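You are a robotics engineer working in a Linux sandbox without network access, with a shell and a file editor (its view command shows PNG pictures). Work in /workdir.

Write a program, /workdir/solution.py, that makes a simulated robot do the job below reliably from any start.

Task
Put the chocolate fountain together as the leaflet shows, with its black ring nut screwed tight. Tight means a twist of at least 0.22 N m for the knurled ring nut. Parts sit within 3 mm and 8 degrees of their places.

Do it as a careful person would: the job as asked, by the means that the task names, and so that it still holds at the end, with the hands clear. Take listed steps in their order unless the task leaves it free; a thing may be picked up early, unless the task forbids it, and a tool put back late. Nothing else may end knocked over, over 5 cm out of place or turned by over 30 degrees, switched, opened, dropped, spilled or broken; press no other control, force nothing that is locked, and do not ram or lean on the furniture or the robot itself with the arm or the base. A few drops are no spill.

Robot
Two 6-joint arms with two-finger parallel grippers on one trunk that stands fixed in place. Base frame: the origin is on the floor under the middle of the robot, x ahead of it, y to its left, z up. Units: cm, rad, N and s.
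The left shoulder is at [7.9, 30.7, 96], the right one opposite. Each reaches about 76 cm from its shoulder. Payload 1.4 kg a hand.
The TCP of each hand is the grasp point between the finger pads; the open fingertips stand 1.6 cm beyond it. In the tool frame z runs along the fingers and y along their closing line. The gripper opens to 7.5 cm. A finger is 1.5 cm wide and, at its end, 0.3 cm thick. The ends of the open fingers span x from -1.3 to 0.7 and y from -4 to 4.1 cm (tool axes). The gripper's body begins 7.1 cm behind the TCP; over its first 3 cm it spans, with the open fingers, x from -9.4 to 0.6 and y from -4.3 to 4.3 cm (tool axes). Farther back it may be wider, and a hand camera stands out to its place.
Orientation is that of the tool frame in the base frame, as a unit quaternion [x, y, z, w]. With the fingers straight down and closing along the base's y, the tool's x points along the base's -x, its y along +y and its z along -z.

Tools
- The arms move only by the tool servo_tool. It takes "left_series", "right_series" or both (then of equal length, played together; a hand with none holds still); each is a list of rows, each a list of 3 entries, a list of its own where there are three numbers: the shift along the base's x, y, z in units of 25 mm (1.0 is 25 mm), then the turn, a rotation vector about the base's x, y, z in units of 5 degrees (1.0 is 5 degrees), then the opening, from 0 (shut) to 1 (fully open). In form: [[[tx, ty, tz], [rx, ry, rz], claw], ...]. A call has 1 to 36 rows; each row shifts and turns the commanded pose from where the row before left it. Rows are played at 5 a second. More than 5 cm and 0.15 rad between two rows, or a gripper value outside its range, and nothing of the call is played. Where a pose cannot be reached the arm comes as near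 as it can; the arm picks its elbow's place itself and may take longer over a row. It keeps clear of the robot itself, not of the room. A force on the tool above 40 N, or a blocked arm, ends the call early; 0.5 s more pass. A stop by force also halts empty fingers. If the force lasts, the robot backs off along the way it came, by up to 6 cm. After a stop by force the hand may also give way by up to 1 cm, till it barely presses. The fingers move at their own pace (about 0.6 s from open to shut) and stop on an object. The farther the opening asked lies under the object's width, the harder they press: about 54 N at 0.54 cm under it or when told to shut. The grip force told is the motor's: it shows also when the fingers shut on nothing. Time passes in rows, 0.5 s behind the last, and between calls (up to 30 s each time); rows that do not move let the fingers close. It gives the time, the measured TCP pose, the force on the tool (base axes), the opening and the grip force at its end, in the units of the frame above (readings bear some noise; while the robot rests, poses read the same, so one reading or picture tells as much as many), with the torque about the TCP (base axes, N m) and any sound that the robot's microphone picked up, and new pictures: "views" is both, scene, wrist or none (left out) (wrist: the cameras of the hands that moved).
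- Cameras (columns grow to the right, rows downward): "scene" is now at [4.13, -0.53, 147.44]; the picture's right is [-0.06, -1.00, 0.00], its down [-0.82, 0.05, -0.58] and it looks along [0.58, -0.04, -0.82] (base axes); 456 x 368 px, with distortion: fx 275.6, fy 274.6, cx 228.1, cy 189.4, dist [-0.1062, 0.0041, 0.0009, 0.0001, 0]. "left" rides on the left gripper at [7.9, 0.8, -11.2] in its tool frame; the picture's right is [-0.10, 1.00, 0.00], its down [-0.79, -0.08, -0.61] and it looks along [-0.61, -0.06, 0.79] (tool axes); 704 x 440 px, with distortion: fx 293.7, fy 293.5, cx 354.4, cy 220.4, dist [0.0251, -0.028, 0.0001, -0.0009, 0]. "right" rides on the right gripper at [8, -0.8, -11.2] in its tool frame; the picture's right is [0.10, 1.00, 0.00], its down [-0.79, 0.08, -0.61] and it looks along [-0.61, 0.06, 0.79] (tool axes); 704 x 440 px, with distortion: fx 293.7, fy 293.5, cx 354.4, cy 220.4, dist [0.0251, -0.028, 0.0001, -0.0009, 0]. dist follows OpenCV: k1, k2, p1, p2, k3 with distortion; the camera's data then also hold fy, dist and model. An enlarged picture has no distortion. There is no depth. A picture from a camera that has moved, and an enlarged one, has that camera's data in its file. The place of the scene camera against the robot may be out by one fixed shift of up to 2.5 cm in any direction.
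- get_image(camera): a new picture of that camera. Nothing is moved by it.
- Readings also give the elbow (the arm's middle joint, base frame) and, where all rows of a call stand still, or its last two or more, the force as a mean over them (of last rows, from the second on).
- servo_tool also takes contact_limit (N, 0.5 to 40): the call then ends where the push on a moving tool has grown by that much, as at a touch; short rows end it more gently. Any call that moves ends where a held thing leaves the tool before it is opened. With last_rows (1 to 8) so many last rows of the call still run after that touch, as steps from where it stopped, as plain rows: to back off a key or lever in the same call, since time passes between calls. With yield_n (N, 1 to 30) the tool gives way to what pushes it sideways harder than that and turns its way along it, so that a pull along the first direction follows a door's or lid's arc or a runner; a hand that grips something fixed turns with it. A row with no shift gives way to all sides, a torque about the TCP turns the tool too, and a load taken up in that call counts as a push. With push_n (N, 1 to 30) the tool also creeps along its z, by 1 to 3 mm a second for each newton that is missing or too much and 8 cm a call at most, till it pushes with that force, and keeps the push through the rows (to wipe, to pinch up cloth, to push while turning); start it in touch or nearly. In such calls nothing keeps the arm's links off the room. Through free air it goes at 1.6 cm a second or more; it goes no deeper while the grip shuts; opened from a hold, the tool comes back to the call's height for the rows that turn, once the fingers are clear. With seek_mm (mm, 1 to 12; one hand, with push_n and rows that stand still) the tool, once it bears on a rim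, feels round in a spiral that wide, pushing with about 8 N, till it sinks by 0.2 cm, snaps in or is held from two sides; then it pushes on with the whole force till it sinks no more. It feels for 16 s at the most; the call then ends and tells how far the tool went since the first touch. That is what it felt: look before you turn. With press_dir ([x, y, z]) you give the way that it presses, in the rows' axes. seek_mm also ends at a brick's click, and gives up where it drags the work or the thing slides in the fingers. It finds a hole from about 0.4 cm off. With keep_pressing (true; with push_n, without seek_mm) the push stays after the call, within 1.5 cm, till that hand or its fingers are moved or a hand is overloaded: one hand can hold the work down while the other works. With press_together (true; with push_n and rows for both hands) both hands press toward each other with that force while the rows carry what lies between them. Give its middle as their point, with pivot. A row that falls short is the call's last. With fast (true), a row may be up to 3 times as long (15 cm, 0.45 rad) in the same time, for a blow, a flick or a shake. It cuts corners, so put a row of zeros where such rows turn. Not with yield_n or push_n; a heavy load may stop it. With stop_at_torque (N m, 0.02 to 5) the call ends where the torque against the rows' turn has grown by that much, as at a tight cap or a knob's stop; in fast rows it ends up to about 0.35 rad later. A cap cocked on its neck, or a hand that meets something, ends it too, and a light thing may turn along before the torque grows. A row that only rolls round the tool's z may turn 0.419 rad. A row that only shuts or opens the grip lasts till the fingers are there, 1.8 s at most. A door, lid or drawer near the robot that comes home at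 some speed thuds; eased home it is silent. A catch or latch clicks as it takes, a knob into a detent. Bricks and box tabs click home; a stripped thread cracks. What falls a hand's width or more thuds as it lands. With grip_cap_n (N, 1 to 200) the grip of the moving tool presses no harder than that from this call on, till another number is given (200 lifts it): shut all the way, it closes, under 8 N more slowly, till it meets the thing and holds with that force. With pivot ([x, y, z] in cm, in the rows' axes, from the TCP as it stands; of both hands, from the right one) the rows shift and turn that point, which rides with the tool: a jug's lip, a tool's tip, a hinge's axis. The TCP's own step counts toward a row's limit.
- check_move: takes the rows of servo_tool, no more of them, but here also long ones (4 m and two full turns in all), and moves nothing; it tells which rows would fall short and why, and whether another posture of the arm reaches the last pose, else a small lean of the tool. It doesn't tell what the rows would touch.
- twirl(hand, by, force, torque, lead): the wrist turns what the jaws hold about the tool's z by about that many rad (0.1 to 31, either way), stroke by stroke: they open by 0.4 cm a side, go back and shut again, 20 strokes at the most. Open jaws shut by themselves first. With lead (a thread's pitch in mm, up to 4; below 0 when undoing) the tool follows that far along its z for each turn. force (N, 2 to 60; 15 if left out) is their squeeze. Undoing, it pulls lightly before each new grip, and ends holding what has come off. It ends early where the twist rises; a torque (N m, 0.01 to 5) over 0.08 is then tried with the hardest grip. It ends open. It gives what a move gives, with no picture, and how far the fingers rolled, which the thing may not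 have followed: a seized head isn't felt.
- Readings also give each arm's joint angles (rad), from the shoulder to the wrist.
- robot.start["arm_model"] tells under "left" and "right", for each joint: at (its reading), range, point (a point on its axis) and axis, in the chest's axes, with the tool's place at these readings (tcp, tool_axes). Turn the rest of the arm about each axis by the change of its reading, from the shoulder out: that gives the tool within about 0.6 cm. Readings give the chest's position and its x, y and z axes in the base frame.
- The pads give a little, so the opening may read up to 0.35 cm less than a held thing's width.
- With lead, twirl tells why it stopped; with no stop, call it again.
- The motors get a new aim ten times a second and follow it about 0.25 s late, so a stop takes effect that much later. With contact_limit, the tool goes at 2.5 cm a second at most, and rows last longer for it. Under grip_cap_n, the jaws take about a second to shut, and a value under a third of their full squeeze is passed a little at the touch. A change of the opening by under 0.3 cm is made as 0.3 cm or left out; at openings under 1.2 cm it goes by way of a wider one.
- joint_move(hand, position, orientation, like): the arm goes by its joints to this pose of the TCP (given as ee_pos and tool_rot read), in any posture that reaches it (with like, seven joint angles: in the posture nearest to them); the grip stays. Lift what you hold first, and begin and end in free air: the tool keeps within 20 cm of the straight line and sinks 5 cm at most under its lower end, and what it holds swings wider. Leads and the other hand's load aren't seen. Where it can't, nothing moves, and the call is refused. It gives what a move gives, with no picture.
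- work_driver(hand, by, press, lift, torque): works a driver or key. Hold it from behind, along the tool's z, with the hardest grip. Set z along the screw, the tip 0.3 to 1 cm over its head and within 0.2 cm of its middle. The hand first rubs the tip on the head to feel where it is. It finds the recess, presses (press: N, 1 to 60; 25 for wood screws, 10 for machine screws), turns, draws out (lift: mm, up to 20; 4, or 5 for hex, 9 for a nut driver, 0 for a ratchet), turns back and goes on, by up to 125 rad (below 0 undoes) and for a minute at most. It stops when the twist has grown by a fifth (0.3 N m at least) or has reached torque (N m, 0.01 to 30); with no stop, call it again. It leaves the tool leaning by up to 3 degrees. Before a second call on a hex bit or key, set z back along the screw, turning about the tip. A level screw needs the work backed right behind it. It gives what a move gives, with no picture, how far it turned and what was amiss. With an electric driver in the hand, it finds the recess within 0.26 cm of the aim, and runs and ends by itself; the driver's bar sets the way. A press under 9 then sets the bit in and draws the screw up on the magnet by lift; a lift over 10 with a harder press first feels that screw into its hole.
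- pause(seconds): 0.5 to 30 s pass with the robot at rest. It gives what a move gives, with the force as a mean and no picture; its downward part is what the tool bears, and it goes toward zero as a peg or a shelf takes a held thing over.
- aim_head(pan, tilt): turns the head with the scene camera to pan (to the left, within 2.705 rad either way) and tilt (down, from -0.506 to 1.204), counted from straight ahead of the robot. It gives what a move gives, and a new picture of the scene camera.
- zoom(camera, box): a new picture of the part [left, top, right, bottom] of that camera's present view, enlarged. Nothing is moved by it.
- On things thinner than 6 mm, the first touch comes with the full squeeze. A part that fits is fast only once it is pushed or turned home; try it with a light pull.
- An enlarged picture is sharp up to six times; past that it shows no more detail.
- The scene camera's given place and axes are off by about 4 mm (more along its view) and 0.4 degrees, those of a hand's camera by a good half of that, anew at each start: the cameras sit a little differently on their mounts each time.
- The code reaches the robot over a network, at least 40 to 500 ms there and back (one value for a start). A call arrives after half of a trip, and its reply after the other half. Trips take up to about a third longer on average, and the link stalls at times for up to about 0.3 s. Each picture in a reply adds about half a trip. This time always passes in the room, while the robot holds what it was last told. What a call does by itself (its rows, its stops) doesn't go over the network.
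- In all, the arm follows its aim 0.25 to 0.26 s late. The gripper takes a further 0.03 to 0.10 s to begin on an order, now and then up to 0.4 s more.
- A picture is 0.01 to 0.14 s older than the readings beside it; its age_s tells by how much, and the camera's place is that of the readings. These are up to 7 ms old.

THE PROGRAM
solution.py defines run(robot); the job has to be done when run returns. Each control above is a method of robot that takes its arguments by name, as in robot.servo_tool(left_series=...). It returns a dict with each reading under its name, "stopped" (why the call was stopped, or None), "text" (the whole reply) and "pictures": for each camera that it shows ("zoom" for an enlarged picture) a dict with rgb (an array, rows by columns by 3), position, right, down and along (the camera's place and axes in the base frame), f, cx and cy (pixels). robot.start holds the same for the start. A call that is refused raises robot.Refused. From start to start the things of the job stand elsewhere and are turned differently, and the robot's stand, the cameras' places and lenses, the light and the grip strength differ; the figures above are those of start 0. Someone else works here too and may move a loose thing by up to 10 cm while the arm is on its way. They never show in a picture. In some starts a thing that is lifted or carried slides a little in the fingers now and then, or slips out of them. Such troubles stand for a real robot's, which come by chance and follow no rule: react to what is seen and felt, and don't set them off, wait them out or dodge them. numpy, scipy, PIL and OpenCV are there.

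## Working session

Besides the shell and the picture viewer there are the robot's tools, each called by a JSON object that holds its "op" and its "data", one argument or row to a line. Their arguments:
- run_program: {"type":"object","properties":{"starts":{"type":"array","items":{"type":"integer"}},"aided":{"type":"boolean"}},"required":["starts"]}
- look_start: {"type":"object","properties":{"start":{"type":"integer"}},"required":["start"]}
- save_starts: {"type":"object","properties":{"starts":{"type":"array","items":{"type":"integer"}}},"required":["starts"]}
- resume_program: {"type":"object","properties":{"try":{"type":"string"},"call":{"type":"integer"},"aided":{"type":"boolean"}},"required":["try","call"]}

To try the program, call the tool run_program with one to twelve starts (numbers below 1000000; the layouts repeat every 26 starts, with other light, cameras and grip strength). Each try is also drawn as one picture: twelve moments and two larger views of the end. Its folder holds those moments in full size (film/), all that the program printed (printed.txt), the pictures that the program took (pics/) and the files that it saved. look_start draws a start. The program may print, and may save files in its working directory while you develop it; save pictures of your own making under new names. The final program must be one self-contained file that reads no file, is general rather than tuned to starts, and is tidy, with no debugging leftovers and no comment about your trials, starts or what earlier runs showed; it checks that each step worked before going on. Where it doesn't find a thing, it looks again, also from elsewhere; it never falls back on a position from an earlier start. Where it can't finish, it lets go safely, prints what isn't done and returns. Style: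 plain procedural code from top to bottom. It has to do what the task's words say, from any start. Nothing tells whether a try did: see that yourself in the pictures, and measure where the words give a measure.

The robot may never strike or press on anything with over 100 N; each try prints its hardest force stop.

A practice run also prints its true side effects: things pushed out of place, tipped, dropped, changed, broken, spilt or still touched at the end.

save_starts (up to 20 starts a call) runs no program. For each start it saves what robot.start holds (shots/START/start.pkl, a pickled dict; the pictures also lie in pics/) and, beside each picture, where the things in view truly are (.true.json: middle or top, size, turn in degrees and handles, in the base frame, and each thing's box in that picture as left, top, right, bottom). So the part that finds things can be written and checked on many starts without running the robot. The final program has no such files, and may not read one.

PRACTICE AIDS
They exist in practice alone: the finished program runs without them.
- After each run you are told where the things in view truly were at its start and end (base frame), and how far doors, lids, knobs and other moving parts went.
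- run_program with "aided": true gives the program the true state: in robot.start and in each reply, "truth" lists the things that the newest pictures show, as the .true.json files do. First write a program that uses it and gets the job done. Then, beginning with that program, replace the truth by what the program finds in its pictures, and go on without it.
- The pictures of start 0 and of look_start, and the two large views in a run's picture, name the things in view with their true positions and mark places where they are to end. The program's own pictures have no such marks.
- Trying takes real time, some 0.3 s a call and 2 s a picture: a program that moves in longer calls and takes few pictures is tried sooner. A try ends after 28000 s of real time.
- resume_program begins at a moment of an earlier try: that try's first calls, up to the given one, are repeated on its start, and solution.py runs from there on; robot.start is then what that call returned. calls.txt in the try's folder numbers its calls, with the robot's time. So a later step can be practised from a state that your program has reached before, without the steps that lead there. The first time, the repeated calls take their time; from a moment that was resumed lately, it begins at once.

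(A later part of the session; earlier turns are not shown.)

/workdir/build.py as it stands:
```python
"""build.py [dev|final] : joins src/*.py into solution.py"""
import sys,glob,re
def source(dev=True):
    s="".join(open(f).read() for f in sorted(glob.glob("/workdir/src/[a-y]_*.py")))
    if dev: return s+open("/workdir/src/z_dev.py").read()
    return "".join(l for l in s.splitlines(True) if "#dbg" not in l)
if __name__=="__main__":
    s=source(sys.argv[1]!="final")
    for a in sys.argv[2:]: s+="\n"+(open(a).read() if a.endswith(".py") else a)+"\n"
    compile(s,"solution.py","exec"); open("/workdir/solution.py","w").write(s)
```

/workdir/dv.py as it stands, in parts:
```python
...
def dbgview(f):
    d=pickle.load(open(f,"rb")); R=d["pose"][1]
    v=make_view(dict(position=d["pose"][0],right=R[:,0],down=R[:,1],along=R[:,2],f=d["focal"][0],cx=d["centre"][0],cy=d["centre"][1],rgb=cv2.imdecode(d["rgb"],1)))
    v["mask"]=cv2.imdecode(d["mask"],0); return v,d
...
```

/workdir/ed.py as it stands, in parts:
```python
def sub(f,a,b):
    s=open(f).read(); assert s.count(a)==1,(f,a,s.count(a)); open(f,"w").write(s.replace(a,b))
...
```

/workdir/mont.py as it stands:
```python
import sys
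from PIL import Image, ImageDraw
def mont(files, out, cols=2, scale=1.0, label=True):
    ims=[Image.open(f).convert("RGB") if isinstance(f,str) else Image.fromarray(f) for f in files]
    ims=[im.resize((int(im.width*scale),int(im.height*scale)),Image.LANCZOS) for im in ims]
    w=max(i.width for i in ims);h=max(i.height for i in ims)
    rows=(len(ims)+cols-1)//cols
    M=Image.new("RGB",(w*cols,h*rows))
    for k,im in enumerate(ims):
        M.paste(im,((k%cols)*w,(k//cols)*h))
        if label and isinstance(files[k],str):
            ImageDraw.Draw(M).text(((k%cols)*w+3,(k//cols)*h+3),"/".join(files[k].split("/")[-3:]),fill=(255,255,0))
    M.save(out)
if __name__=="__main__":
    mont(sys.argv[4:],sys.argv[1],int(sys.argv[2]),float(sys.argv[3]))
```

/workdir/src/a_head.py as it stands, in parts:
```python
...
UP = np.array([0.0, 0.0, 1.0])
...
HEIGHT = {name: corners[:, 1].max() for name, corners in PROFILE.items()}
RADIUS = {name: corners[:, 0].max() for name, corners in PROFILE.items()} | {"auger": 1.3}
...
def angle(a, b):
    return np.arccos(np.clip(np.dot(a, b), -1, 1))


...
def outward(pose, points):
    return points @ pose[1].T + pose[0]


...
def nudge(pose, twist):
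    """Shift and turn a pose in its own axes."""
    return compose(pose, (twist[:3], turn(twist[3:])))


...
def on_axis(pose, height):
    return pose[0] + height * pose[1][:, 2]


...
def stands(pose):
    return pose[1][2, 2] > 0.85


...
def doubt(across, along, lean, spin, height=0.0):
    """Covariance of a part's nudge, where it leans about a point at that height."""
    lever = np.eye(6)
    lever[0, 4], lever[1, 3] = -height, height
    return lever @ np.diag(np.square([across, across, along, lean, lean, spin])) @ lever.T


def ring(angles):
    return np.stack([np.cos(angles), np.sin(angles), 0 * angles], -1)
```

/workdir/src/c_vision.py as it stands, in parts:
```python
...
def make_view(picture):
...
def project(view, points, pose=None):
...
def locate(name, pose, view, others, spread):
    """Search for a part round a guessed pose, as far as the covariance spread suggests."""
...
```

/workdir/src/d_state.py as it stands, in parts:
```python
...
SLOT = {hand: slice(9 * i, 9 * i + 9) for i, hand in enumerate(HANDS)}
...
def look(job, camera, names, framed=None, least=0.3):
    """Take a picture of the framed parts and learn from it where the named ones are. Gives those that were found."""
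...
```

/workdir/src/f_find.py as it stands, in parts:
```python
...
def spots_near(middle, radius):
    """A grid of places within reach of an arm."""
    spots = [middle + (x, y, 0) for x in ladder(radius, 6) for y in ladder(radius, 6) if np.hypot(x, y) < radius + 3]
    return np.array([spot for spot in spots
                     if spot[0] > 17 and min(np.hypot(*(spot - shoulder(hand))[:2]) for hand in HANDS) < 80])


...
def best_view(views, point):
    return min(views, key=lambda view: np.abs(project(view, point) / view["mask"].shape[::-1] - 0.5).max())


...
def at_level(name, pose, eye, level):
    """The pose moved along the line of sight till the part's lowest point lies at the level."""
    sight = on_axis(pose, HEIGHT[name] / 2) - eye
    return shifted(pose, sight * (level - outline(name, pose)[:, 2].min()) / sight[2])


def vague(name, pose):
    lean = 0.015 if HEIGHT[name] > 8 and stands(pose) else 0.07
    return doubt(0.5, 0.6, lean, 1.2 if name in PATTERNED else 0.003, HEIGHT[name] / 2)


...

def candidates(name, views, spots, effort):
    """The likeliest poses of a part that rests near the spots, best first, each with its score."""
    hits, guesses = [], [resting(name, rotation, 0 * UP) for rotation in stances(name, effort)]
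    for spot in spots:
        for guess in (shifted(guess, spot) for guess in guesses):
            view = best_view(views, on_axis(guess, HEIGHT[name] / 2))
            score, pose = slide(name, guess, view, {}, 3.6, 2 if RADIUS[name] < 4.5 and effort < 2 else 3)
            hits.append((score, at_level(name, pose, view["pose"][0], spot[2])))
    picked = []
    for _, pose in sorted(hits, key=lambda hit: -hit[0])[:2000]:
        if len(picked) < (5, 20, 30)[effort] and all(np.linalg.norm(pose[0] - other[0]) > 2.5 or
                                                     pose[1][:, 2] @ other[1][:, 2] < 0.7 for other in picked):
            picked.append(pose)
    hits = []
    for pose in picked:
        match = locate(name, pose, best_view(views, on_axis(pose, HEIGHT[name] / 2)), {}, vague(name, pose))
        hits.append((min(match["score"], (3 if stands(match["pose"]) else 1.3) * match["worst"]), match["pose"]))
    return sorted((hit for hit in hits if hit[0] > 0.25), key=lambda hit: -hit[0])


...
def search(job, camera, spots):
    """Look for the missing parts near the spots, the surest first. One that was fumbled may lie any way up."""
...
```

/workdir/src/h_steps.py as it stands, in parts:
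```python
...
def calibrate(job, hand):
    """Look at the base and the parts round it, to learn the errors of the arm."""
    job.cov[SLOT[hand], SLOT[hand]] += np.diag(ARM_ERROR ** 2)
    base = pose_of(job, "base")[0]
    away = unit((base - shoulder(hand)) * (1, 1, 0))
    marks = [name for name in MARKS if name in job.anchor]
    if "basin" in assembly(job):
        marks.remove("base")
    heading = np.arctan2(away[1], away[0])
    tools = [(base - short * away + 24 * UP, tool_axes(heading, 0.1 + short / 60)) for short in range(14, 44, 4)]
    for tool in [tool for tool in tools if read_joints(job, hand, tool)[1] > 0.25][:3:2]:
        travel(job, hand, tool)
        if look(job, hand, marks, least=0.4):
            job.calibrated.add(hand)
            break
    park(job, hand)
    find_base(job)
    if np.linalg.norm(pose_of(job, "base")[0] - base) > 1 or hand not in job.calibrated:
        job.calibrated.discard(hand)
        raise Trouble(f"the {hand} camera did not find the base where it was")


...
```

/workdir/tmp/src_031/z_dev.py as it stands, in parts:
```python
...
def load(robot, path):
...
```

```bash
cd /workdir && cat t17.py; echo ------; cat st.py; echo -----; cat e11.py; echo ----; cat dv.py | head -60; ls runs/031_start62 runs/031_start62/pics | head -40
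```

```text
exec(open("dv.py").read())
import glob,re,collections,sys
rng=np.random.default_rng(0)
cases=[]
for r in sorted(glob.glob("runs/02[02]_*")):
    fs=sorted(glob.glob(r+"/dbg/*.pkl")); per=collections.defaultdict(list)
    ok={int(m[1]):float(m[2]) for l in open(r+"/log.txt") for m in [re.search(r"look (\d+) \w: \w+ s(\S+)",l)] if m}
    for f in fs:
        d=pickle.load(open(f,"rb")); n=d["name"]
        if ok.get(int(f[-7:-4]),0)>0.22 and d["camera"]!="scene" and d["parent"][n]!="base": per[n].append(f)
    for n,l in per.items():
        k=4 if n in("auger","column") else 1
        cases+=[(f,fs) for f in rng.choice(l,min(k,len(l)),replace=False)]
data=[]
for f,fs in cases:
    v,d=dbgview(f); n=d["name"]
    while True:
        w,e=dbgview(rng.choice(fs))
        if e["camera"]!="scene" and e["name"]!=n: break
    w=dict(v,image=np.ascontiguousarray(w["image"][::-1]),flow={})
    sp=doubt(.3,.4,.03,.05,HEIGHT[n]/2)
    data.append((n,v,w,d["guess"],sp))
print(len(data))
def variant(half,taps):
    def ce(view, pixels, normals, reach):
        steps = np.arange(-reach - 1.5, reach + 1.6, 0.5)
        lines = pixels[:, None] + steps[:, None] * normals[:, None]
        along = np.c_[-normals[:, 1], normals[:, 0]][:, None]
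        colour = sum(cv2.remap(view["image"], (lines + k * along).astype(np.float32), None, cv2.INTER_CUBIC, borderMode=cv2.BORDER_REPLICATE) for k in taps) / len(taps)
        slope = np.linalg.norm(colour[:, 2:] - colour[:, :-2], axis=2) / np.sqrt(3)
        a, b, c = slope[:, :-2], slope[:, 1:-1], slope[:, 2:]
        peak = (b > a) & (b >= c)
        return steps[2:-2] + 0.25 * peak * (a - c) / np.minimum(a - 2 * b + c, -1e-6), peak * b * b / (b * b + half**2)
    return ce
for half,taps in ((3,(-1.5,0,1.5)),(2,(-1.5,0,1.5)),(2,(-4,-2,0,2,4)),(1.4,(-4,-2,0,2,4))):
    cross_edges=variant(half,taps); R=collections.defaultdict(list)
    for n,v,w,g,sp in data:
        R[n if n in("auger","column") else "other"].append((locate(n,g,v,{},sp)["score"],locate(n,g,w,{},sp)["score"]))
    print(half,len(taps),*["%s true %s null %s |"%(n,np.round(np.percentile(np.array(x)[:,0],[0,10,50]),2),np.round(np.percentile(np.array(x)[:,1],[50,90,100]),2)) for n,x in R.items()],flush=True)
------
"""st.py RUN : short digest of the logs of a run"""
import sys,glob,re,collections
for d in sorted(glob.glob("runs/%s_*"%sys.argv[1]),key=lambda d:int(d.split("start")[1])):
    L=open(d+"/log.txt").read().split("\n"); print("==",d)
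    print("  take:"," | ".join(re.sub(r".*TAKE (\w{3})\w*( tier)? (\w)\w* tilt (\S+).*",r"\1 \3 \4",l) for l in L if "TAKE" in l))
    print("  press:"," | ".join(re.sub(r".*pressed \S+ at (\S+) (sank)?.*",r"\1\2",l) for l in L if "pressed" in l))
    print("  seat:"," | ".join(re.sub(r".*SEATED (\w{3}).*\[\s*\S+\s+\S+\s+(\S+)\s*\] (\S+).*",r"\1 \2/\3",l) for l in L if "SEATED" in l))
    print("  nut:",*[l[6:] for l in L if "SCREW" in l],"strokes",sum("turn z" in l for l in L),*[l[6:-20] for l in L if "TWISTS" in l])
    big=[l[:60] for l in L if "in hand" in l and (max(abs(float(x)) for x in re.findall(r"-?\d+\.\d*",l)[:3])>.4 or max(abs(float(x)) for x in re.findall(r"-?\d+\.\d*",l)[3:])>3)]
    if big: print("  slid:",*big)
    odd=[l.strip()[:50] for l in L if "odd" in l and float(re.search(r"odd(\S+)",l)[1])>4]
    if odd: print("  odd:"," | ".join(odd[:8]))
    for l in L:
        if "TEXT" in l and "torque grew" not in l: print("  ",l[:200])
-----
def pick_job(robot, run, K):
    import glob
    best = min(glob.glob("/workdir/runs/%s_start*/job_%d.pkl" % (run, K)), key=lambda p: abs(pickle.load(open(p, "rb"))["reply"]["time_s"] - robot.start["time_s"])
               + np.linalg.norm(np.array(pickle.load(open(p, "rb"))["reply"]["left_ee_pos"]) - robot.start["left_ee_pos"]))
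    print(best)
    return load(robot, best)
----
import build,json,pickle,time
exec(build.source())
from mont import mont
def dbgview(f):
    d=pickle.load(open(f,"rb")); R=d["pose"][1]
    v=make_view(dict(position=d["pose"][0],right=R[:,0],down=R[:,1],along=R[:,2],f=d["focal"][0],cx=d["centre"][0],cy=d["centre"][1],rgb=cv2.imdecode(d["rgb"],1)))
    v["mask"]=cv2.imdecode(d["mask"],0); return v,d
def over(name,pose,v,others={},size=(440,400),sp=6):
    P,uv,n=visible_edges(name,pose,v,others,sp)
    lo=np.maximum(uv.min(0)-15,0); hi=uv.max(0)+15; s=min(size[0]/(hi-lo)[0],size[1]/(hi-lo)[1])
    im=cv2.resize((255*(v["rgb"]/255)**.8).astype(np.uint8),None,fx=s,fy=s,interpolation=cv2.INTER_CUBIC)
    for u in (uv+.5)*s-.5: cv2.circle(im,(int(u[0]*16),int(u[1]*16)),14,(255,0,0),-1,cv2.LINE_AA,4)
    return im[int(lo[1]*s):int(hi[1]*s),int(lo[0]*s):int(hi[0]*s)]
runs/031_start62:
calls.txt
dbg
film
film.png
job_1.pkl
job_10.pkl
job_2.pkl
job_3.pkl
job_4.pkl
job_5.pkl
job_6.pkl
job_7.pkl
job_8.pkl
job_9.pkl
log.txt
pics
printed.txt
solution.py

runs/031_start62/pics:
000_left.json
000_left.png
000_right.json
000_right.png
000_scene.json
000_scene.png
004_zoom.json
004_zoom.png
005_zoom.json
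005_zoom.png
006_zoom.json
006_zoom.png
007_zoom.json
007_zoom.png
008_zoom.json
008_zoom.png
009_zoom.json
009_zoom.png
010_zoom.json
```

```bash
cd /workdir && sed -n 4,60p runs/031_start55/log.txt | cut -c1-220; cat mont.py
```

```text
    8 hits basin 0.76 (47,31 t0) basin 0.76 (47,31 t0) nut 0.31 (72,-9 t17) nut 0.30 (27,26 t19) auger 0.46 (44,-34 t0) colum 0.45 (58,-7 t0) large 0.62 (54,-27 t1) large 0.46 (54,-27 t3) large 0.32 (36,7 t15) mediu 0.43
    8 look 2 s: basin s0.81 n504 odd0.2 d0.09 0.0deg 
    8 look 3 s: large s0.68 n287 odd0.2 d0.15 0.3deg 
    8 look 4 s: small s0.51 n221 odd0.9 d0.58 0.2deg 
    8 look 5 s: auger s0.55 n255 odd0.4 d0.22 0.2deg 
    8 look 6 s: crown s0.66 n166 odd0.1 d0.06 0.5deg 
    8 look 7 s: colum s0.58 n179 odd0.3 d0.18 0.2deg 
    8 look 8 s: mediu s0.67 n317 odd1.6 d0.31 5.8deg 
    8 look 9 s: nut s0.31 n90 odd0.0 d0.89 9.7deg REJECTED
    8 look 10 s: nut s0.22 n172 odd0.0 d0.37 1.0deg REJECTED
    8 hits nut 0.32 (27,26 t23) nut 0.31 (83,11 t1) nut 0.31 (70,7 t6)
    8 look 11 s: nut s0.23 n183 odd0.0 d0.34 4.0deg REJECTED
    8 look 12 s: nut s0.25 n121 odd0.0 d0.16 0.3deg REJECTED
    8 look 13 s: nut s0.21 n139 odd0.0 d0.23 1.4deg REJECTED
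    8 look 14 s: nut s0.22 n117 odd0.0 d0.51 7.1deg REJECTED
    8 look 15 s: nut s0.28 n93 odd0.0 d0.51 3.2deg REJECTED
    8 look 16 s: nut s0.25 n118 odd0.0 d0.26 0.4deg REJECTED
    8 look 17 s: nut s0.27 n124 odd0.0 d0.36 8.0deg REJECTED
   67 hits
   67 look 18 s: nut s0.44 n179 odd3.5 d0.71 13.8deg 
   67 hits
   67 travel left height 99 short -0.3 ends 6.0 4.3
   82 look 19 l: base s0.53 n256 odd0.6 d0.67 0.9deg 
           basin s0.77 n265 odd0.5 d0.17 0.2deg 
           large s0.39 n67 odd0.0 d0.17 0.1deg REJECTED
           mediu s0.37 n86 odd0.0 d0.20 0.1deg REJECTED
           small s0.27 n39 odd0.0 d0.32 0.1deg REJECTED
           colum s0.37 n55 odd0.0 d0.72 0.4deg REJECTED
   82 travel left height 100 short -1.8 ends 4.9 6.0
   88 look 20 s: base s0.58 n561 odd0.5 d0.20 0.1deg 
   88 travel right height 99 short -1.2 ends 6.0 5.2
   94 look 21 r: base s0.39 n296 odd0.0 d2.52 2.7deg REJECTED
           basin s0.38 n228 odd0.0 d3.15 2.9deg REJECTED
           large s0.41 n39 odd1.2 d2.42 2.5deg 
           colum s0.39 n89 odd0.0 d0.67 1.0deg REJECTED
   94 travel right height 99 short -2.0 ends 5.8 6.0
  101 look 22 s: base s0.62 n564 odd0.3 d0.05 0.1deg 
  101 loose basin [12.43 23.89 -5.17] 0.2 deg
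  101 TAKE basin left tilt 0.41 heading 0.23 [46.4 31.1 76. ]
  101 travel left height 89 short -1.8 ends 6.0 6.0
  106 look 23 l: basin s0.72 n496 odd1.5 d0.55 0.7deg 
  109 look 24 l: basin s0.67 n467 odd0.4 d0.06 0.1deg 
  114 grip 0.22 49.8
  116 look 25 l: basin s0.64 n363 odd1.3 d0.44 0.6deg 
  116 in hand [ 0.4  -0.15 -0.02] [-0.7  0.4 -0. ]
  116 carry merit 2.00 heading -0.28
  116 travel left height 90 short 0.3 ends 0.7 4.0
  120 look 26 l: basin s0.55 n370 odd0.5 d0.03 0.1deg 
  120 in hand [ 0.   -0.    0.01] [-0.1 -0.1  0. ]
  120 look 27 s: base s0.57 n196 odd0.9 d0.06 0.2deg 
           basin s0.71 n459 odd1.6 d0.37 0.7deg 
  120 look 28 l: basin s0.55 n369 odd0.2 d0.00 0.0deg 
           base s0.61 n128 odd1.3 d0.15 0.2deg 
  120 off [0.34 0.65 6.29]
  126    step [-0.07, 0.0, 4.83] 0.4deg [0.1, 0.34, -0.56]
  127    step [-0.05, -0.0, 4.35] 0.4deg [-0.64, 0.36, -0.85]
  129    step [-0.06, -0.02, 3.96] 0.4deg [-0.15, 0.22, -0.95]
import sys
from PIL import Image, ImageDraw
def mont(files, out, cols=2, scale=1.0, label=True):
    ims=[Image.open(f).convert("RGB") if isinstance(f,str) else Image.fromarray(f) for f in files]
    ims=[im.resize((int(im.width*scale),int(im.height*scale)),Image.LANCZOS) for im in ims]
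    w=max(i.width for i in ims);h=max(i.height for i in ims)
    rows=(len(ims)+cols-1)//cols
    M=Image.new("RGB",(w*cols,h*rows))
    for k,im in enumerate(ims):
        M.paste(im,((k%cols)*w,(k//cols)*h))
        if label and isinstance(files[k],str):
            ImageDraw.Draw(M).text(((k%cols)*w+3,(k//cols)*h+3),"/".join(files[k].split("/")[-3:]),fill=(255,255,0))
    M.save(out)
if __name__=="__main__":
    mont(sys.argv[4:],sys.argv[1],int(sys.argv[2]),float(sys.argv[3]))
```

```bash
cd /workdir && python mont.py tmp/m.png 3 0.9 runs/031_start55/dbg/009.jpg runs/031_start55/dbg/010.jpg runs/031_start55/dbg/011.jpg runs/031_start55/dbg/018.jpg runs/031_start52/dbg/010.jpg runs/031_start55/dbg/021.jpg
```

```text
(no output)
```

View /workdir/tmp/m.png

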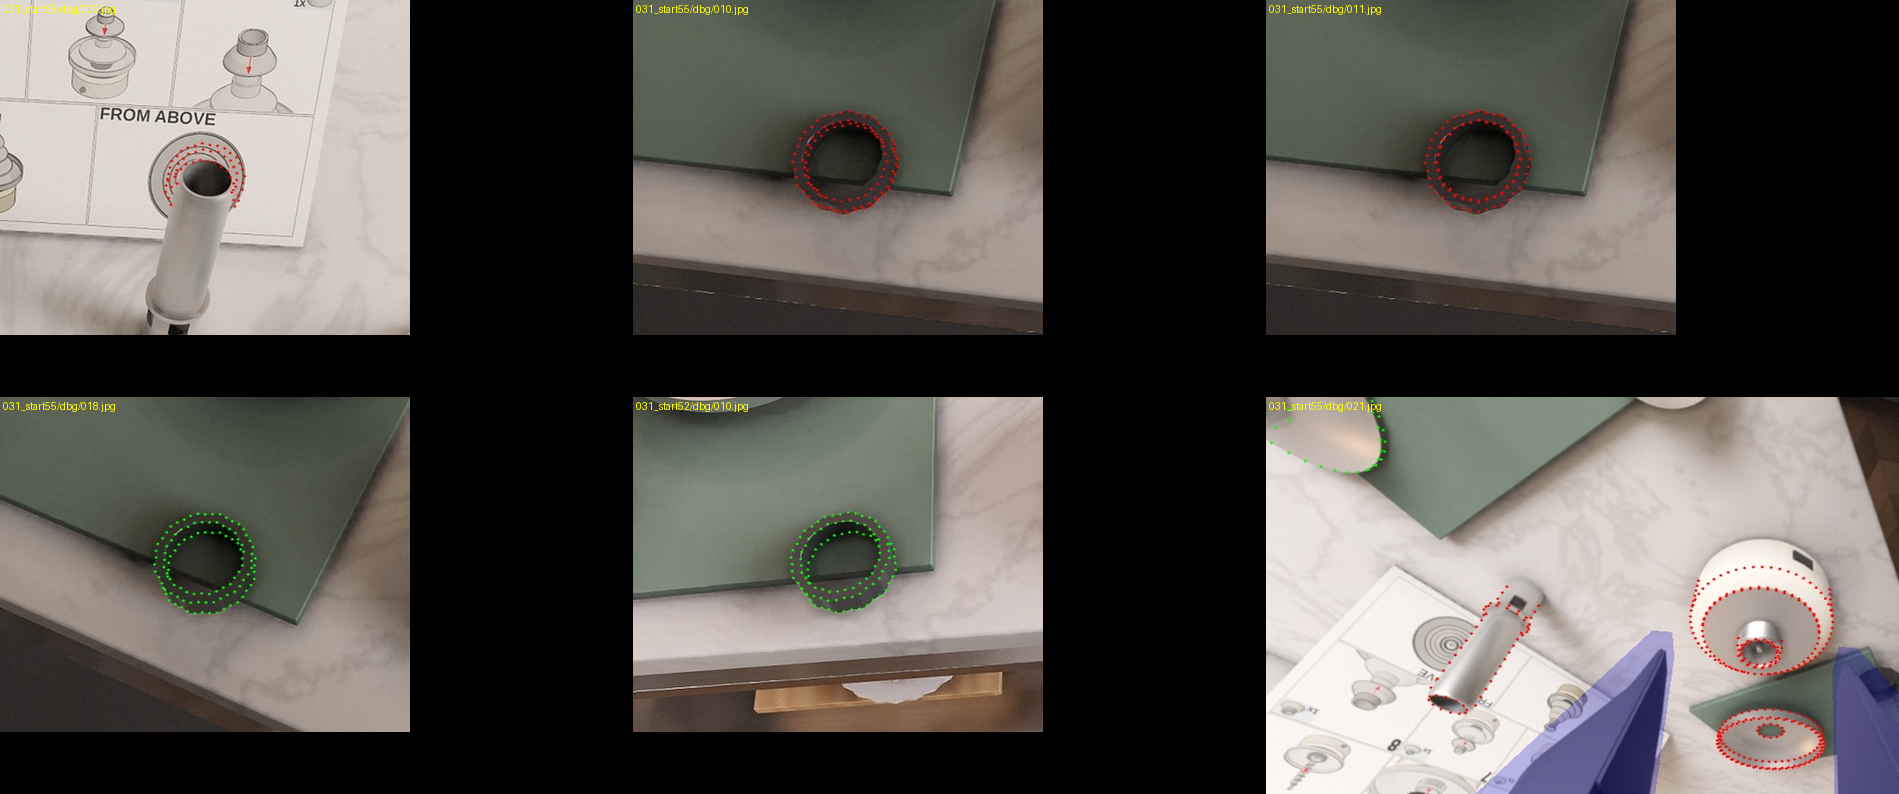

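```bash
cd /workdir && cat > t18.py <<'EOF'
exec(open("dv.py").read())
import glob,re,sys
from multiprocessing import Pool
def case(r):
    out=[]
    txt=open(r+"/log.txt").read().split("\n")
    end=next((i for i,l in enumerate(txt) if "TAKE" in l),len(txt))
    for l in txt[:end]:
        m=re.search(r"look (\d+) s: (nut|crown|small) s(\S+)",l)
        if not m: continue
        f=r+"/dbg/%03d.pkl"%int(m[1])
        try: v,d=dbgview(f)
        except Exception: continue
        n=d["name"]; g=d["guess"]
        t0=time.time()
        a=locate(n,g,v,d["others"],vague(n,g))
        t1=time.time()
        b=locate(n,g,v,d["others"],vague(n,g)+doubt(0,0,.17,0,HEIGHT[n]/2))
        t2=time.time()
        top=project(v,outward(b["pose"],2.53*ring(np.arange(24)*np.pi/12)+1.6*UP)).astype(int)
        top=np.clip(top,0,np.array(v["mask"].shape[::-1])-1)
        dark=np.median(v["image"][top[:,1],top[:,0]])
        out.append("%s %3s %-5s (%3.0f,%3.0f) was %s now %.2f t%2.0f wide %.2f t%2.0f  bright %.0f  %.1fs %.1fs"%(r[5:],m[1],n,*g[0][:2],m[3],a["score"],np.degrees(angle(a["pose"][1][:,2],UP)),b["score"],np.degrees(angle(b["pose"][1][:,2],UP)),dark,t1-t0,t2-t1))
    return out
if __name__=="__main__":
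    rs=sorted(glob.glob("runs/02[0279]_*")+glob.glob("runs/031_*"))
    with Pool(8) as p:
        res=sum(p.map(case,rs),[])
    for l in res:
        if " nut " in l: print(l)
    print()
    for l in res:
        x=re.search(r"now (\S+) .*wide (\S+)",l)
        if " nut " not in l and (abs(float(x[1])-float(x[2]))>.04 or float(x[1])<.45): print(l)
EOF
nproc; timeout 550 python t18.py
```

```text
2multiprocessing.pool.RemoteTraceback: 
"""
Traceback (most recent call last):
  File "/workdir/t18.py", line 16, in case
    a=locate(n,g,v,d["others"],vague(n,g))
                   ~^^^^^^^^^^
KeyError: 'others'
"""

The above exception was the direct cause of the following exception:

Traceback (most recent call last):
  File "/workdir/t18.py", line 28, in <module>
    res=sum(p.map(case,rs),[])
            ~~~~~^^^^^^^^^
KeyError: 'others'
```

```bash
cd /workdir && sed -i 's/d\["others"\]/d.get("others",{})/g; s/Pool(8)/Pool(2)/' t18.py && OMP_NUM_THREADS=1 timeout 550 python t18.py
```

```text
020_start0   9 nut   ( 81,-19) was 0.26 now 0.26 t17 wide 0.27 t18  bright 188  0.1s 0.2s
020_start0  10 nut   ( 40, 20) was 0.46 now 0.49 t 1 wide 0.49 t 1  bright 119  0.1s 0.4s
020_start11   6 nut   ( 39, 38) was 0.49 now 0.47 t 0 wide 0.47 t 0  bright 129  0.1s 0.3s
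022_start1   9 nut   ( 76, -2) was 0.25 now 0.28 t18 wide 0.29 t27  bright 191  0.1s 0.2s
022_start1  10 nut   ( 33, 32) was 0.54 now 0.53 t 0 wide 0.53 t 0  bright 123  0.1s 0.4s
022_start2   9 nut   ( 43, 33) was 0.40 now 0.41 t 1 wide 0.41 t 1  bright 116  0.1s 0.4s
022_start3   9 nut   ( 27, 25) was 0.44 now 0.46 t 0 wide 0.46 t 0  bright 105  0.1s 0.5s
022_start9   9 nut   ( 67,  0) was 0.26 now 0.24 t16 wide 0.26 t10  bright 201  0.1s 0.4s
022_start9  10 nut   ( 65, 16) was 0.21 now 0.24 t13 wide 0.24 t13  bright 183  0.1s 0.3s
022_start9  11 nut   ( 66,  0) was 0.25 now 0.25 t16 wide 0.27 t 9  bright 201  0.1s 0.4s
022_start9  12 nut   ( 79,  9) was 0.26 now 0.27 t 7 wide 0.27 t 7  bright 211  0.1s 0.3s
022_start9  13 nut   ( 64, 15) was 0.17 now 0.23 t14 wide 0.23 t14  bright 183  0.1s 0.4s
022_start9  14 nut   ( 78, 21) was 0.21 now 0.23 t10 wide 0.24 t28  bright 219  0.1s 0.3s
022_start9  15 nut   ( 66, 16) was 0.24 now 0.20 t 7 wide 0.24 t32  bright 193  0.1s 0.3s
022_start9  16 nut   ( 25, 34) was 0.56 now 0.55 t14 wide 0.56 t14  bright 94  0.1s 0.4s
029_start10   9 nut   ( 58, 38) was 0.50 now 0.51 t 0 wide 0.51 t 0  bright 133  0.1s 0.3s
029_start28   8 nut   ( 44, 33) was 0.50 now 0.51 t 0 wide 0.51 t 0  bright 135  0.1s 0.4s
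029_start31   9 nut   ( 27, 36) was 0.53 now 0.54 t19 wide 0.54 t19  bright 106  0.1s 0.5s
029_start32   8 nut   ( 33, 18) was 0.47 now 0.47 t13 wide 0.47 t13  bright 131  0.1s 0.4s
029_start33   9 nut   ( 42, 40) was 0.44 now 0.45 t 1 wide 0.45 t 1  bright 112  0.1s 0.4s
029_start34   7 nut   ( 30, 29) was 0.54 now 0.54 t16 wide 0.55 t16  bright 101  0.1s 0.4s
029_start35   6 nut   ( 24, 34) was 0.49 now 0.50 t14 wide 0.50 t14  bright 107  0.1s 0.4s
029_start9   6 nut   ( 25, 34) was 0.55 now 0.55 t14 wide 0.55 t14  bright 94  0.1s 0.4s
031_start10   9 nut   ( 58, 38) was 0.51 now 0.51 t 0 wide 0.51 t 0  bright 133  0.1s 0.3s
031_start36   9 nut   ( 58, 38) was 0.51 now 0.51 t 1 wide 0.51 t 1  bright 135  0.1s 0.3s
031_start37   9 nut   ( 79,  3) was 0.28 now 0.28 t21 wide 0.26 t12  bright 208  0.1s 0.3s
031_start37  10 nut   ( 37, 37) was 0.45 now 0.45 t 0 wide 0.45 t 0  bright 117  0.1s 0.4s
031_start38   8 nut   ( 31, 28) was 0.53 now 0.53 t17 wide 0.53 t17  bright 107  0.1s 0.5s
031_start52   9 nut   ( 81,-19) was 0.30 now 0.30 t21 wide 0.26 t25  bright 197  0.1s 0.2s
031_start52  10 nut   ( 40, 20) was 0.45 now 0.45 t 1 wide 0.45 t 0  bright 124  0.1s 0.4s
031_start55   9 nut   ( 72, -9) was 0.31 now 0.31 t12 wide 0.30 t12  bright 200  0.1s 0.2s
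031_start55  10 nut   ( 27, 26) was 0.22 now 0.21 t18 wide 0.48 t 0  bright 99  0.1s 0.4s
031_start55  11 nut   ( 27, 26) was 0.23 now 0.23 t28 wide 0.45 t 0  bright 100  0.1s 0.4s
031_start55  12 nut   ( 83, 11) was 0.25 now 0.25 t 1 wide 0.26 t 2  bright 216  0.1s 0.2s
031_start55  13 nut   ( 70,  7) was 0.21 now 0.23 t 4 wide 0.24 t11  bright 187  0.1s 0.3s
031_start55  14 nut   ( 81, 23) was 0.22 now 0.22 t18 wide 0.24 t18  bright 211  0.1s 0.2s
031_start55  15 nut   ( 72, -9) was 0.28 now 0.25 t 8 wide 0.29 t10  bright 201  0.1s 0.2s
031_start55  16 nut   ( 81, 10) was 0.25 now 0.25 t20 wide 0.49 t43  bright 222  0.1s 0.2s
031_start55  17 nut   ( 82, -1) was 0.27 now 0.27 t10 wide 0.26 t 8  bright 209  0.1s 0.2s
031_start55  18 nut   ( 27, 26) was 0.44 now 0.44 t 0 wide 0.43 t 0  bright 100  0.1s 0.4s
031_start56   7 nut   ( 26, 18) was 0.43 now 0.43 t22 wide 0.42 t23  bright 104  0.2s 0.5s
031_start62   9 nut   ( 56, 38) was 0.51 now 0.51 t 0 wide 0.51 t 0  bright 118  0.1s 0.3s

020_start11   9 crown ( 81,  3) was 0.29 now 0.31 t26 wide 0.32 t26  bright 199  0.1s 0.1s
020_start11  10 crown ( 79, 19) was 0.27 now 0.29 t 8 wide 0.31 t 7  bright 207  0.1s 0.1s
031_start38   9 small tier ( 72,  9) was 0.21 now 0.21 t21 wide 0.22 t28  bright 189  0.1s 0.2s
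031_start38  10 small tier ( 74,  9) was 0.19 now 0.19 t13 wide 0.23 t25  bright 190  0.1s 0.2s
031_start38  11 small tier ( 70,  9) was 0.17 now 0.16 t18 wide 0.20 t22  bright 184  0.1s 0.2s
031_start38  12 small tier ( 72,  8) was 0.21 now 0.21 t37 wide 0.22 t43  bright 189  0.1s 0.2s
```

```bash
cd /workdir && cat ed.py && head -30 runs/031_start55/calls.txt | cut -c1-120 && cat runs/031_start55/pics/004_zoom.json
```

```text
def sub(f,a,b):
    s=open(f).read(); assert s.count(a)==1,(f,a,s.count(a)); open(f,"w").write(s.replace(a,b))
def swap(f,first,nxt,new):
    s=open(f).read(); a=s.index(first); b=s.index(nxt,a+1) if nxt else len(s); open(f,"w").write(s[:a]+new+s[b:])
A="src/a_head.py"; B="src/b_arm.py"; V="src/c_vision.py"; D="src/d_state.py"; M="src/e_motion.py"; F="src/f_find.py"; G="src/g_plan.py"; H="src/h_steps.py"; Z="src/z_dev.py"
1 3.5 s servo_tool
2 7.7 s servo_tool
3 8.0 s zoom
4 8.5 s zoom
5 8.9 s zoom
6 9.4 s zoom
7 9.8 s zoom
8 10.3 s zoom
9 10.7 s zoom
10 11.2 s zoom
11 11.7 s zoom
12 12.1 s zoom
13 12.6 s zoom
14 13.0 s zoom
15 13.4 s zoom
16 13.9 s zoom
17 14.3 s zoom
18 14.8 s zoom
19 17.4 s zoom
20 18.1 s zoom
21 18.6 s zoom
22 19.0 s zoom
23 19.4 s zoom
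24 19.9 s zoom
25 20.3 s zoom
26 20.8 s zoom
27 21.2 s zoom
28 21.6 s zoom
29 22.1 s zoom
30 22.5 s zoom
{"position": [3.22, 0.93, 146.59], "right": [0.1177, -0.993, 0.0], "down": [-0.8654, -0.1026, -0.4904], "along": [0.487, 0.0577, -0.8715], "f": 648.4, "cx": 457.8, "cy": 445.4, "age_s": 0.041}
```

```bash
cd /workdir && cp -r src tmp/src_032pre && python - <<'EOF'
exec(open("ed.py").read())
sub(F,'''    lean = 0.015 if HEIGHT[name] > 8 and stands(pose) else 0.07
''','''    lean = 0.015 if HEIGHT[name] > 8 and stands(pose) else 0.18 if name == "nut" else 0.07
''')
sub(F,'''def candidates(name, views, spots, effort):''','''def nut_is_black(view, pose):
    """Whether the picture is dark where a nut at this pose would be, as it is not on the leaflet's drawings."""
    pixels = project(view, outward(pose, (RADIUS["nut"] - 0.3) * ring(np.arange(24) * np.pi / 12) + 0.8 * UP))
    columns, rows = np.clip(pixels.astype(int), 0, np.array(view["mask"].shape[::-1]) - 1).T
    return np.percentile(view["image"][rows, columns], 30) < 165


def candidates(name, views, spots, effort):''')
sub(F,'''            hits.append((score, at_level(name, pose, view["pose"][0], spot[2])))
''','''            if name != "nut" or nut_is_black(view, pose):
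                hits.append((score, at_level(name, pose, view["pose"][0], spot[2])))
''')
EOF
cat > t19.py <<'EOF'
exec(open("dv.py").read())
import glob,re,sys
from multiprocessing import Pool
def case(r):
    js=sorted(glob.glob(r+"/pics/*_zoom.json"))[:45]
    f0=json.load(open(js[0]))["f"]; views=[]; seen=set()
    for j in js:
        d=json.load(open(j))
        if abs(d["f"]-f0)<3 and d["along"]==json.load(open(js[0]))["along"] and (d["cx"],d["cy"]) not in seen:
            seen.add((d["cx"],d["cy"])); d["rgb"]=cv2.imread(j[:-4]+"png")[...,::-1]; views.append(make_view(d))
    job=pickle.load(open(r+"/job_9.pkl","rb"))
    t0=time.time()
    hits=candidates("nut",views,spots_near(np.array([46,0,job["table"]+.5]),70),0)
    true=nudge(job["anchor"]["nut"],job["x"][SLOT["nut"]])
    return "%s true (%.0f,%.0f t%.0f) %.1fs: "%(r[5:],*true[0][:2],np.degrees(angle(true[1][:,2],UP)),time.time()-t0)+" ".join("%.2f (%.0f,%.0f t%.0f)"%(s,*p[0][:2],np.degrees(angle(p[1][:,2],UP))) for s,p in hits)
if __name__=="__main__":
    rs=[r for r in sorted(glob.glob("runs/02[0279]_*")+glob.glob("runs/031_*")) if os.path.exists(r+"/job_9.pkl")]
    with Pool(2) as p:
        for l in p.imap(case,rs): print(l,flush=True)
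EOF
OMP_NUM_THREADS=1 timeout 550 python t19.py
```

```text
020_start0 true (39,20 t1) 1.6s: 
020_start11 true (38,38 t0) 2.1s: 0.27 (58,38 t2)
022_start1 true (33,32 t1) 2.2s: 0.48 (33,32 t0) 0.28 (31,53 t8)
022_start2 true (43,33 t1) 1.6s: 0.31 (59,36 t2)
022_start3 true (26,25 t0) 2.3s: 0.27 (32,-36 t15)
022_start9 true (25,33 t14) 1.5s: 
029_start10 true (57,38 t0) 2.1s: 0.51 (58,38 t1) 0.26 (55,20 t17)
029_start28 true (44,32 t0) 2.3s: 0.30 (41,-29 t21)
029_start31 true (27,35 t19) 1.5s: 0.31 (67,21 t6)
029_start32 true (33,18 t13) 1.6s: 
029_start33 true (42,40 t1) 1.8s: 
029_start34 true (30,28 t16) 1.7s: 
029_start35 true (24,33 t14) 1.6s: 
029_start9 true (25,33 t14) 1.5s: 
031_start10 true (57,38 t0) 2.2s: 0.50 (58,38 t0) 0.25 (55,20 t17)
031_start36 true (58,37 t1) 2.0s: 0.54 (57,37 t1) 0.49 (58,38 t1) 0.25 (29,23 t18)
031_start37 true (37,37 t0) 1.7s: 0.32 (59,14 t12)
031_start38 true (30,28 t17) 1.6s: 
031_start52 true (39,20 t0) 2.3s: 0.33 (40,20 t2) 0.27 (41,-43 t19) 0.26 (45,37 t3)
031_start55 true (26,26 t1) 2.2s: 0.26 (56,-28 t15)
031_start56 true (26,18 t22) 1.5s: 
031_start62 true (56,37 t0) 2.1s: 0.48 (56,38 t0)
```

```bash
cd /workdir && sed 's/^def case(r):/nut_is_black=lambda v,p:True\ndef case(r):/' t19.py > t19b.py && OMP_NUM_THREADS=1 timeout 550 python t19b.py | cut -c1-150; python - <<'EOF'
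import json,glob
for j in sorted(glob.glob("/workdir/runs/031_start38/pics/*_zoom.json"))[:45]:
    d=json.load(open(j)); print(j[-13:-10],d["f"],d["cx"],d["cy"],end=" | ")
EOF
```

```text
020_start0 true (39,20 t1) 1.4s: 
020_start11 true (38,38 t0) 1.9s: 0.34 (80,19 t10) 0.27 (58,38 t2)
022_start1 true (33,32 t1) 2.0s: 0.48 (33,32 t0) 0.29 (83,30 t19)
022_start2 true (43,33 t1) 1.5s: 0.31 (59,36 t2)
022_start3 true (26,25 t0) 2.1s: 0.31 (80,21 t20) 0.27 (32,-36 t15)
022_start9 true (25,33 t14) 1.5s: 0.30 (76,32 t25) 0.29 (65,16 t12) 0.25 (79,21 t3)
029_start10 true (57,38 t0) 2.1s: 0.51 (58,38 t1) 0.38 (81,2 t26) 0.30 (79,18 t13)
029_start28 true (44,32 t0) 2.1s: 0.30 (41,-29 t21)
029_start31 true (27,35 t19) 1.5s: 0.34 (78,27 t8) 0.32 (67,22 t6) 0.27 (77,39 t17)
029_start32 true (33,18 t13) 1.4s: 
029_start33 true (42,40 t1) 1.6s: 0.32 (41,63 t14)
029_start34 true (30,28 t16) 1.5s: 
029_start35 true (24,33 t14) 1.5s: 0.31 (64,16 t22) 0.28 (76,20 t17) 0.25 (78,20 t8)
029_start9 true (25,33 t14) 1.4s: 0.30 (79,21 t3) 0.29 (65,16 t25) 0.26 (76,32 t23)
031_start10 true (57,38 t0) 2.0s: 0.50 (58,38 t0) 0.38 (81,2 t27) 0.27 (79,18 t13)
031_start36 true (58,37 t1) 1.8s: 0.49 (58,38 t1) 0.39 (81,1 t16) 0.39 (79,16 t6) 0.25 (29,23 t18)
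031_start37 true (37,37 t0) 1.5s: 0.44 (80,17 t7) 0.29 (78,18 t19) 0.28 (60,14 t11) 0.25 (77,33 t29)
031_start38 true (30,28 t17) 1.4s: 0.31 (88,29 t19) 0.27 (75,24 t21)
031_start52 true (39,20 t0) 2.2s: 0.27 (42,-43 t30)
031_start55 true (26,26 t1) 2.1s: 
031_start56 true (26,18 t22) 1.4s: 
031_start62 true (56,37 t0) 2.1s: 0.48 (56,38 t0)
004 719.3 476.2 475.4 | 005 759.2 481.5 302.5 | 006 764.4 481.7 115.1 | 007 740.5 480.4 -65.2 | 008 756.7 249.3 480.8 | 009 789.0 249.6 302.6 | 010 793.6 249.6 114.6 | 011 772.5 249.7 -68.0 | 012 728.2 16.3 476.7 | 013 768.3 11.9 302.7 | 014 774.1 11.7 114.8 | 015 747.7 13.4 -65.8 | 016 644.9 -181.2 460.8 | 018 687.1 -192.5 297.8 | 019 695.6 -194.9 118.3 | 020 660.9 -185.2 -50.5 | 021 1608.9 300.7 233.9 | 022 660.2 643.8 401.8 | 024 692.1 653.1 251.9 | 025 689.8 652.4 92.6 | 026 656.6 643.0 -56.4 | 027 748.8 455.3 415.4 | 028 770.2 456.2 254.5 | 029 768.8 456.2 87.7 | 030 748.8 456.1 -74.3 | 031 777.0 228.2 417.0 | 032 793.0 228.2 254.2 | 033 792.1 228.2 87.6 | 034 774.6 228.3 -75.7 | 035 749.3 1.0 415.5 | 036 770.7 0.2 254.6 | 038 769.3 0.2 87.7 | 039 749.3 0.4 -74.4 | 040 661.6 -187.9 402.0 | 041 693.3 -197.1 252.1 | 042 691.0 -196.5 92.5 | 043 658.1 -187.1 -56.7 | 044 1538.5 736.7 404.2 | 046 1508.3 -371.1 -104.8 | 047 1510.1 -428.6 236.0 | 048 1499.1 -352.1 550.4 | 049 1580.0 -99.2 383.4 | 050 1456.5 1016.2 103.2 | 051 1556.0 699.5 16.4 | 052 1588.1 168.4 605.3 | 
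```

```bash
cd /workdir && sed -i 's/abs(d\["f"\]-f0)<3/d["f"]<1000/' t19.py && sed 's/^def case(r):/nut_is_black=lambda v,p:True\ndef case(r):/' t19.py > t19b.py && OMP_NUM_THREADS=1 timeout 280 python t19.py | cut -c1-150; echo; OMP_NUM_THREADS=1 timeout 280 python t19b.py | cut -c1-150
```

```text
020_start0 true (39,20 t1) 4.0s: 0.43 (40,20 t1) 0.41 (82,-20 t22) 0.27 (46,38 t15)
020_start11 true (38,38 t0) 4.0s: 0.44 (39,38 t1) 0.26 (61,15 t16)
022_start1 true (33,32 t1) 3.8s: 0.48 (33,32 t0)
022_start2 true (43,33 t1) 4.0s: 0.37 (43,33 t1) 0.27 (42,46 t36)
022_start3 true (26,25 t0) 4.0s: 0.39 (27,25 t1) 0.26 (37,6 t25)
022_start9 true (25,33 t14) 3.9s: 0.53 (25,33 t14)
029_start10 true (57,38 t0) 3.7s: 0.48 (58,38 t0) 0.26 (42,46 t27) 0.25 (37,-20 t17)
029_start28 true (44,32 t0) 3.7s: 0.45 (44,33 t1) 0.37 (81,-7 t23) 0.31 (69,-14 t12)
029_start31 true (27,35 t19) 3.9s: 0.45 (27,36 t19) 0.36 (69,5 t11)
029_start32 true (33,18 t13) 3.7s: 0.37 (33,18 t13) 0.26 (42,-32 t13) 0.26 (49,-20 t12)
029_start33 true (42,40 t1) 1.6s: 
029_start34 true (30,28 t16) 3.7s: 0.51 (30,29 t16) 0.41 (72,-4 t3)
029_start35 true (24,33 t14) 3.7s: 0.51 (24,34 t15)
029_start9 true (25,33 t14) 3.9s: 0.53 (25,33 t14)
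031_start10 true (57,38 t0) 3.8s: 0.48 (58,38 t0) 0.29 (42,46 t26) 0.25 (37,-20 t17)
031_start36 true (58,37 t1) 3.8s: 0.45 (58,38 t1) 0.28 (43,45 t29)
031_start37 true (37,37 t0) 3.7s: 0.37 (37,37 t1) 0.26 (59,14 t11) 0.26 (42,-18 t13)
031_start38 true (30,28 t17) 3.8s: 0.46 (31,28 t17)
031_start52 true (39,20 t0) 3.6s: 0.37 (40,20 t1)
031_start55 true (26,26 t1) 3.7s: 0.43 (27,26 t1)
031_start56 true (26,18 t22) 3.8s: 0.48 (26,18 t22)
031_start62 true (56,37 t0) 3.7s: 0.47 (56,38 t0)

020_start0 true (39,20 t1) 3.9s: 0.43 (40,20 t1) 0.40 (81,-20 t21) 0.27 (46,38 t15)
020_start11 true (38,38 t0) 3.7s: 0.44 (39,38 t1) 0.36 (81,4 t17)
022_start1 true (33,32 t1) 3.6s: 0.48 (33,32 t0) 0.36 (76,-2 t15)
022_start2 true (43,33 t1) 3.8s: 0.37 (43,33 t1) 0.37 (81,-7 t23) 0.25 (42,46 t26)
022_start3 true (26,25 t0) 3.7s: 0.39 (27,25 t1) 0.31 (70,6 t18) 0.31 (72,-11 t16) 0.26 (37,6 t25)
022_start9 true (25,33 t14) 3.8s: 0.53 (25,33 t14) 0.41 (67,0 t33) 0.35 (65,16 t13)
029_start10 true (57,38 t0) 3.8s: 0.48 (58,38 t0) 0.38 (81,2 t14) 0.26 (42,46 t27) 0.25 (37,-20 t17)
029_start28 true (44,32 t0) 3.9s: 0.45 (44,33 t1) 0.37 (82,-7 t12)
029_start31 true (27,35 t19) 3.9s: 0.45 (27,36 t19) 0.40 (70,6 t10)
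029_start32 true (33,18 t13) 3.8s: 0.37 (33,18 t13) 0.35 (76,-12 t25) 0.26 (42,-32 t13) 0.25 (35,35 t32)
029_start33 true (42,40 t1) 1.6s: 0.32 (41,63 t14)
029_start34 true (30,28 t16) 3.8s: 0.51 (30,29 t16) 0.39 (73,-4 t9) 0.31 (74,12 t12)
029_start35 true (24,33 t14) 3.8s: 0.51 (24,34 t15) 0.40 (66,0 t17)
029_start9 true (25,33 t14) 4.1s: 0.53 (25,33 t14) 0.41 (67,0 t33) 0.30 (65,16 t19)
031_start10 true (57,38 t0) 4.0s: 0.48 (58,38 t0) 0.37 (81,3 t31) 0.29 (42,46 t26) 0.25 (37,-20 t17)
031_start36 true (58,37 t1) 4.0s: 0.45 (58,38 t1) 0.37 (81,1 t35) 0.28 (43,45 t29)
031_start37 true (37,37 t0) 3.9s: 0.41 (79,3 t21) 0.37 (37,37 t1) 0.35 (79,18 t11) 0.26 (42,-18 t13)
031_start38 true (30,28 t17) 3.9s: 0.46 (31,28 t17) 0.37 (73,9 t20)
031_start52 true (39,20 t0) 3.7s: 0.37 (40,20 t1) 0.34 (81,-19 t15) 0.27 (46,38 t15)
031_start55 true (26,26 t1) 3.8s: 0.43 (27,26 t1) 0.33 (72,-9 t17)
031_start56 true (26,18 t22) 3.9s: 0.48 (26,18 t22) 0.42 (72,-18 t29) 0.30 (69,-3 t8)
031_start62 true (56,37 t0) 3.8s: 0.47 (56,38 t0) 0.37 (79,1 t20)
```

```bash
cd /workdir && python - <<'EOF'
exec(open("ed.py").read())
sub(F,'''            if name != "nut" or nut_is_black(view, pose):
                hits.append((score, at_level(name, pose, view["pose"][0], spot[2])))
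''','''            hits.append((score, at_level(name, pose, view["pose"][0], spot[2])))
''')
sub(F,'''    return np.percentile(view["image"][rows, columns], 30) < 165''','''    return np.median(view["image"][rows, columns]) < 168''')
sub(F,'''        match = locate(name, pose, best_view(views, on_axis(pose, HEIGHT[name] / 2)), {}, vague(name, pose))
        hits.append((min(match["score"], (3 if stands(match["pose"]) else 1.3) * match["worst"]), match["pose"]))
''','''        view = best_view(views, on_axis(pose, HEIGHT[name] / 2))
        match = locate(name, pose, view, {}, vague(name, pose))
        if name != "nut" or nut_is_black(view, match["pose"]):
            hits.append((min(match["score"], (3 if stands(match["pose"]) else 1.3) * match["worst"]), match["pose"]))
''')
EOF
sed -i 's/d\["f"\]<1000/d["f"]<1.3*f0/' t19.py; OMP_NUM_THREADS=1 timeout 280 python t19.py | cut -c1-150
```

```text
020_start0 true (39,20 t1) 4.1s: 0.43 (40,20 t1)
020_start11 true (38,38 t0) 4.2s: 0.44 (39,38 t1)
022_start1 true (33,32 t1) 3.9s: 0.48 (33,32 t0)
022_start2 true (43,33 t1) 4.1s: 0.37 (43,33 t1)
022_start3 true (26,25 t0) 4.1s: 0.39 (27,25 t1)
022_start9 true (25,33 t14) 4.3s: 0.53 (25,33 t14)
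029_start10 true (57,38 t0) 4.0s: 0.48 (58,38 t0) 0.26 (42,46 t27) 0.25 (37,-20 t17)
029_start28 true (44,32 t0) 4.0s: 0.45 (44,33 t1)
029_start31 true (27,35 t19) 3.9s: 0.45 (27,36 t19)
029_start32 true (33,18 t13) 3.9s: 0.37 (33,18 t13) 0.26 (42,-32 t13)
029_start33 true (42,40 t1) 1.7s: 
029_start34 true (30,28 t16) 3.9s: 0.51 (30,29 t16)
029_start35 true (24,33 t14) 3.9s: 0.51 (24,34 t15)
029_start9 true (25,33 t14) 4.0s: 0.53 (25,33 t14)
031_start10 true (57,38 t0) 3.9s: 0.48 (58,38 t0) 0.25 (37,-20 t17)
031_start36 true (58,37 t1) 3.9s: 0.45 (58,38 t1)
031_start37 true (37,37 t0) 3.8s: 0.37 (37,37 t1)
031_start38 true (30,28 t17) 4.0s: 0.46 (31,28 t17)
031_start52 true (39,20 t0) 3.8s: 0.37 (40,20 t1)
031_start55 true (26,26 t1) 3.8s: 0.43 (27,26 t1)
031_start56 true (26,18 t22) 3.8s: 0.48 (26,18 t22)
031_start62 true (56,37 t0) 3.8s: 0.47 (56,38 t0)
```

```bash
cd /workdir && python - <<'EOF'
exec(open("ed.py").read())
sub(H,'''        if look(job, hand, marks, least=0.4):
''','''        if look(job, hand, marks, least=0.4) or look(job, hand, marks[:1]):
''')
EOF
for d in runs/029_* runs/031_*; do echo -n "$d: "; grep -m2 -E "look [0-9]+ [lr]: base" $d/log.txt | awk '{printf "%s %s %s | ", $4,$6,$7}'; echo; done; python build.py dev && echo built
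```

```text
runs/029_start10: l: s0.43 n198 | r: s0.53 n251 | 
runs/029_start28: l: s0.42 n208 | r: s0.54 n299 | 
runs/029_start31: l: s0.50 n232 | r: s0.52 n287 | 
runs/029_start32: l: s0.49 n243 | r: s0.55 n286 | 
runs/029_start33: l: s0.51 n198 | r: s0.40 n248 | 
runs/029_start34: l: s0.39 n203 | r: s0.50 n265 | 
runs/029_start35: l: s0.46 n196 | r: s0.52 n280 | 
runs/029_start9: l: s0.41 n197 | r: s0.48 n280 | 
runs/031_start10: l: s0.44 n199 | r: s0.55 n253 | 
runs/031_start36: l: s0.39 n197 | r: s0.49 n250 | 
runs/031_start37: l: s0.42 n192 | r: s0.50 n237 | 
runs/031_start38: l: s0.40 n203 | r: s0.58 n289 | 
runs/031_start52: l: s0.39 n233 | r: s0.56 n283 | 
runs/031_start55: l: s0.53 n256 | r: s0.39 n296 | 
runs/031_start56: l: s0.40 n226 | r: s0.54 n265 | 
runs/031_start62: l: s0.44 n190 | r: s0.40 n241 | 
built
```

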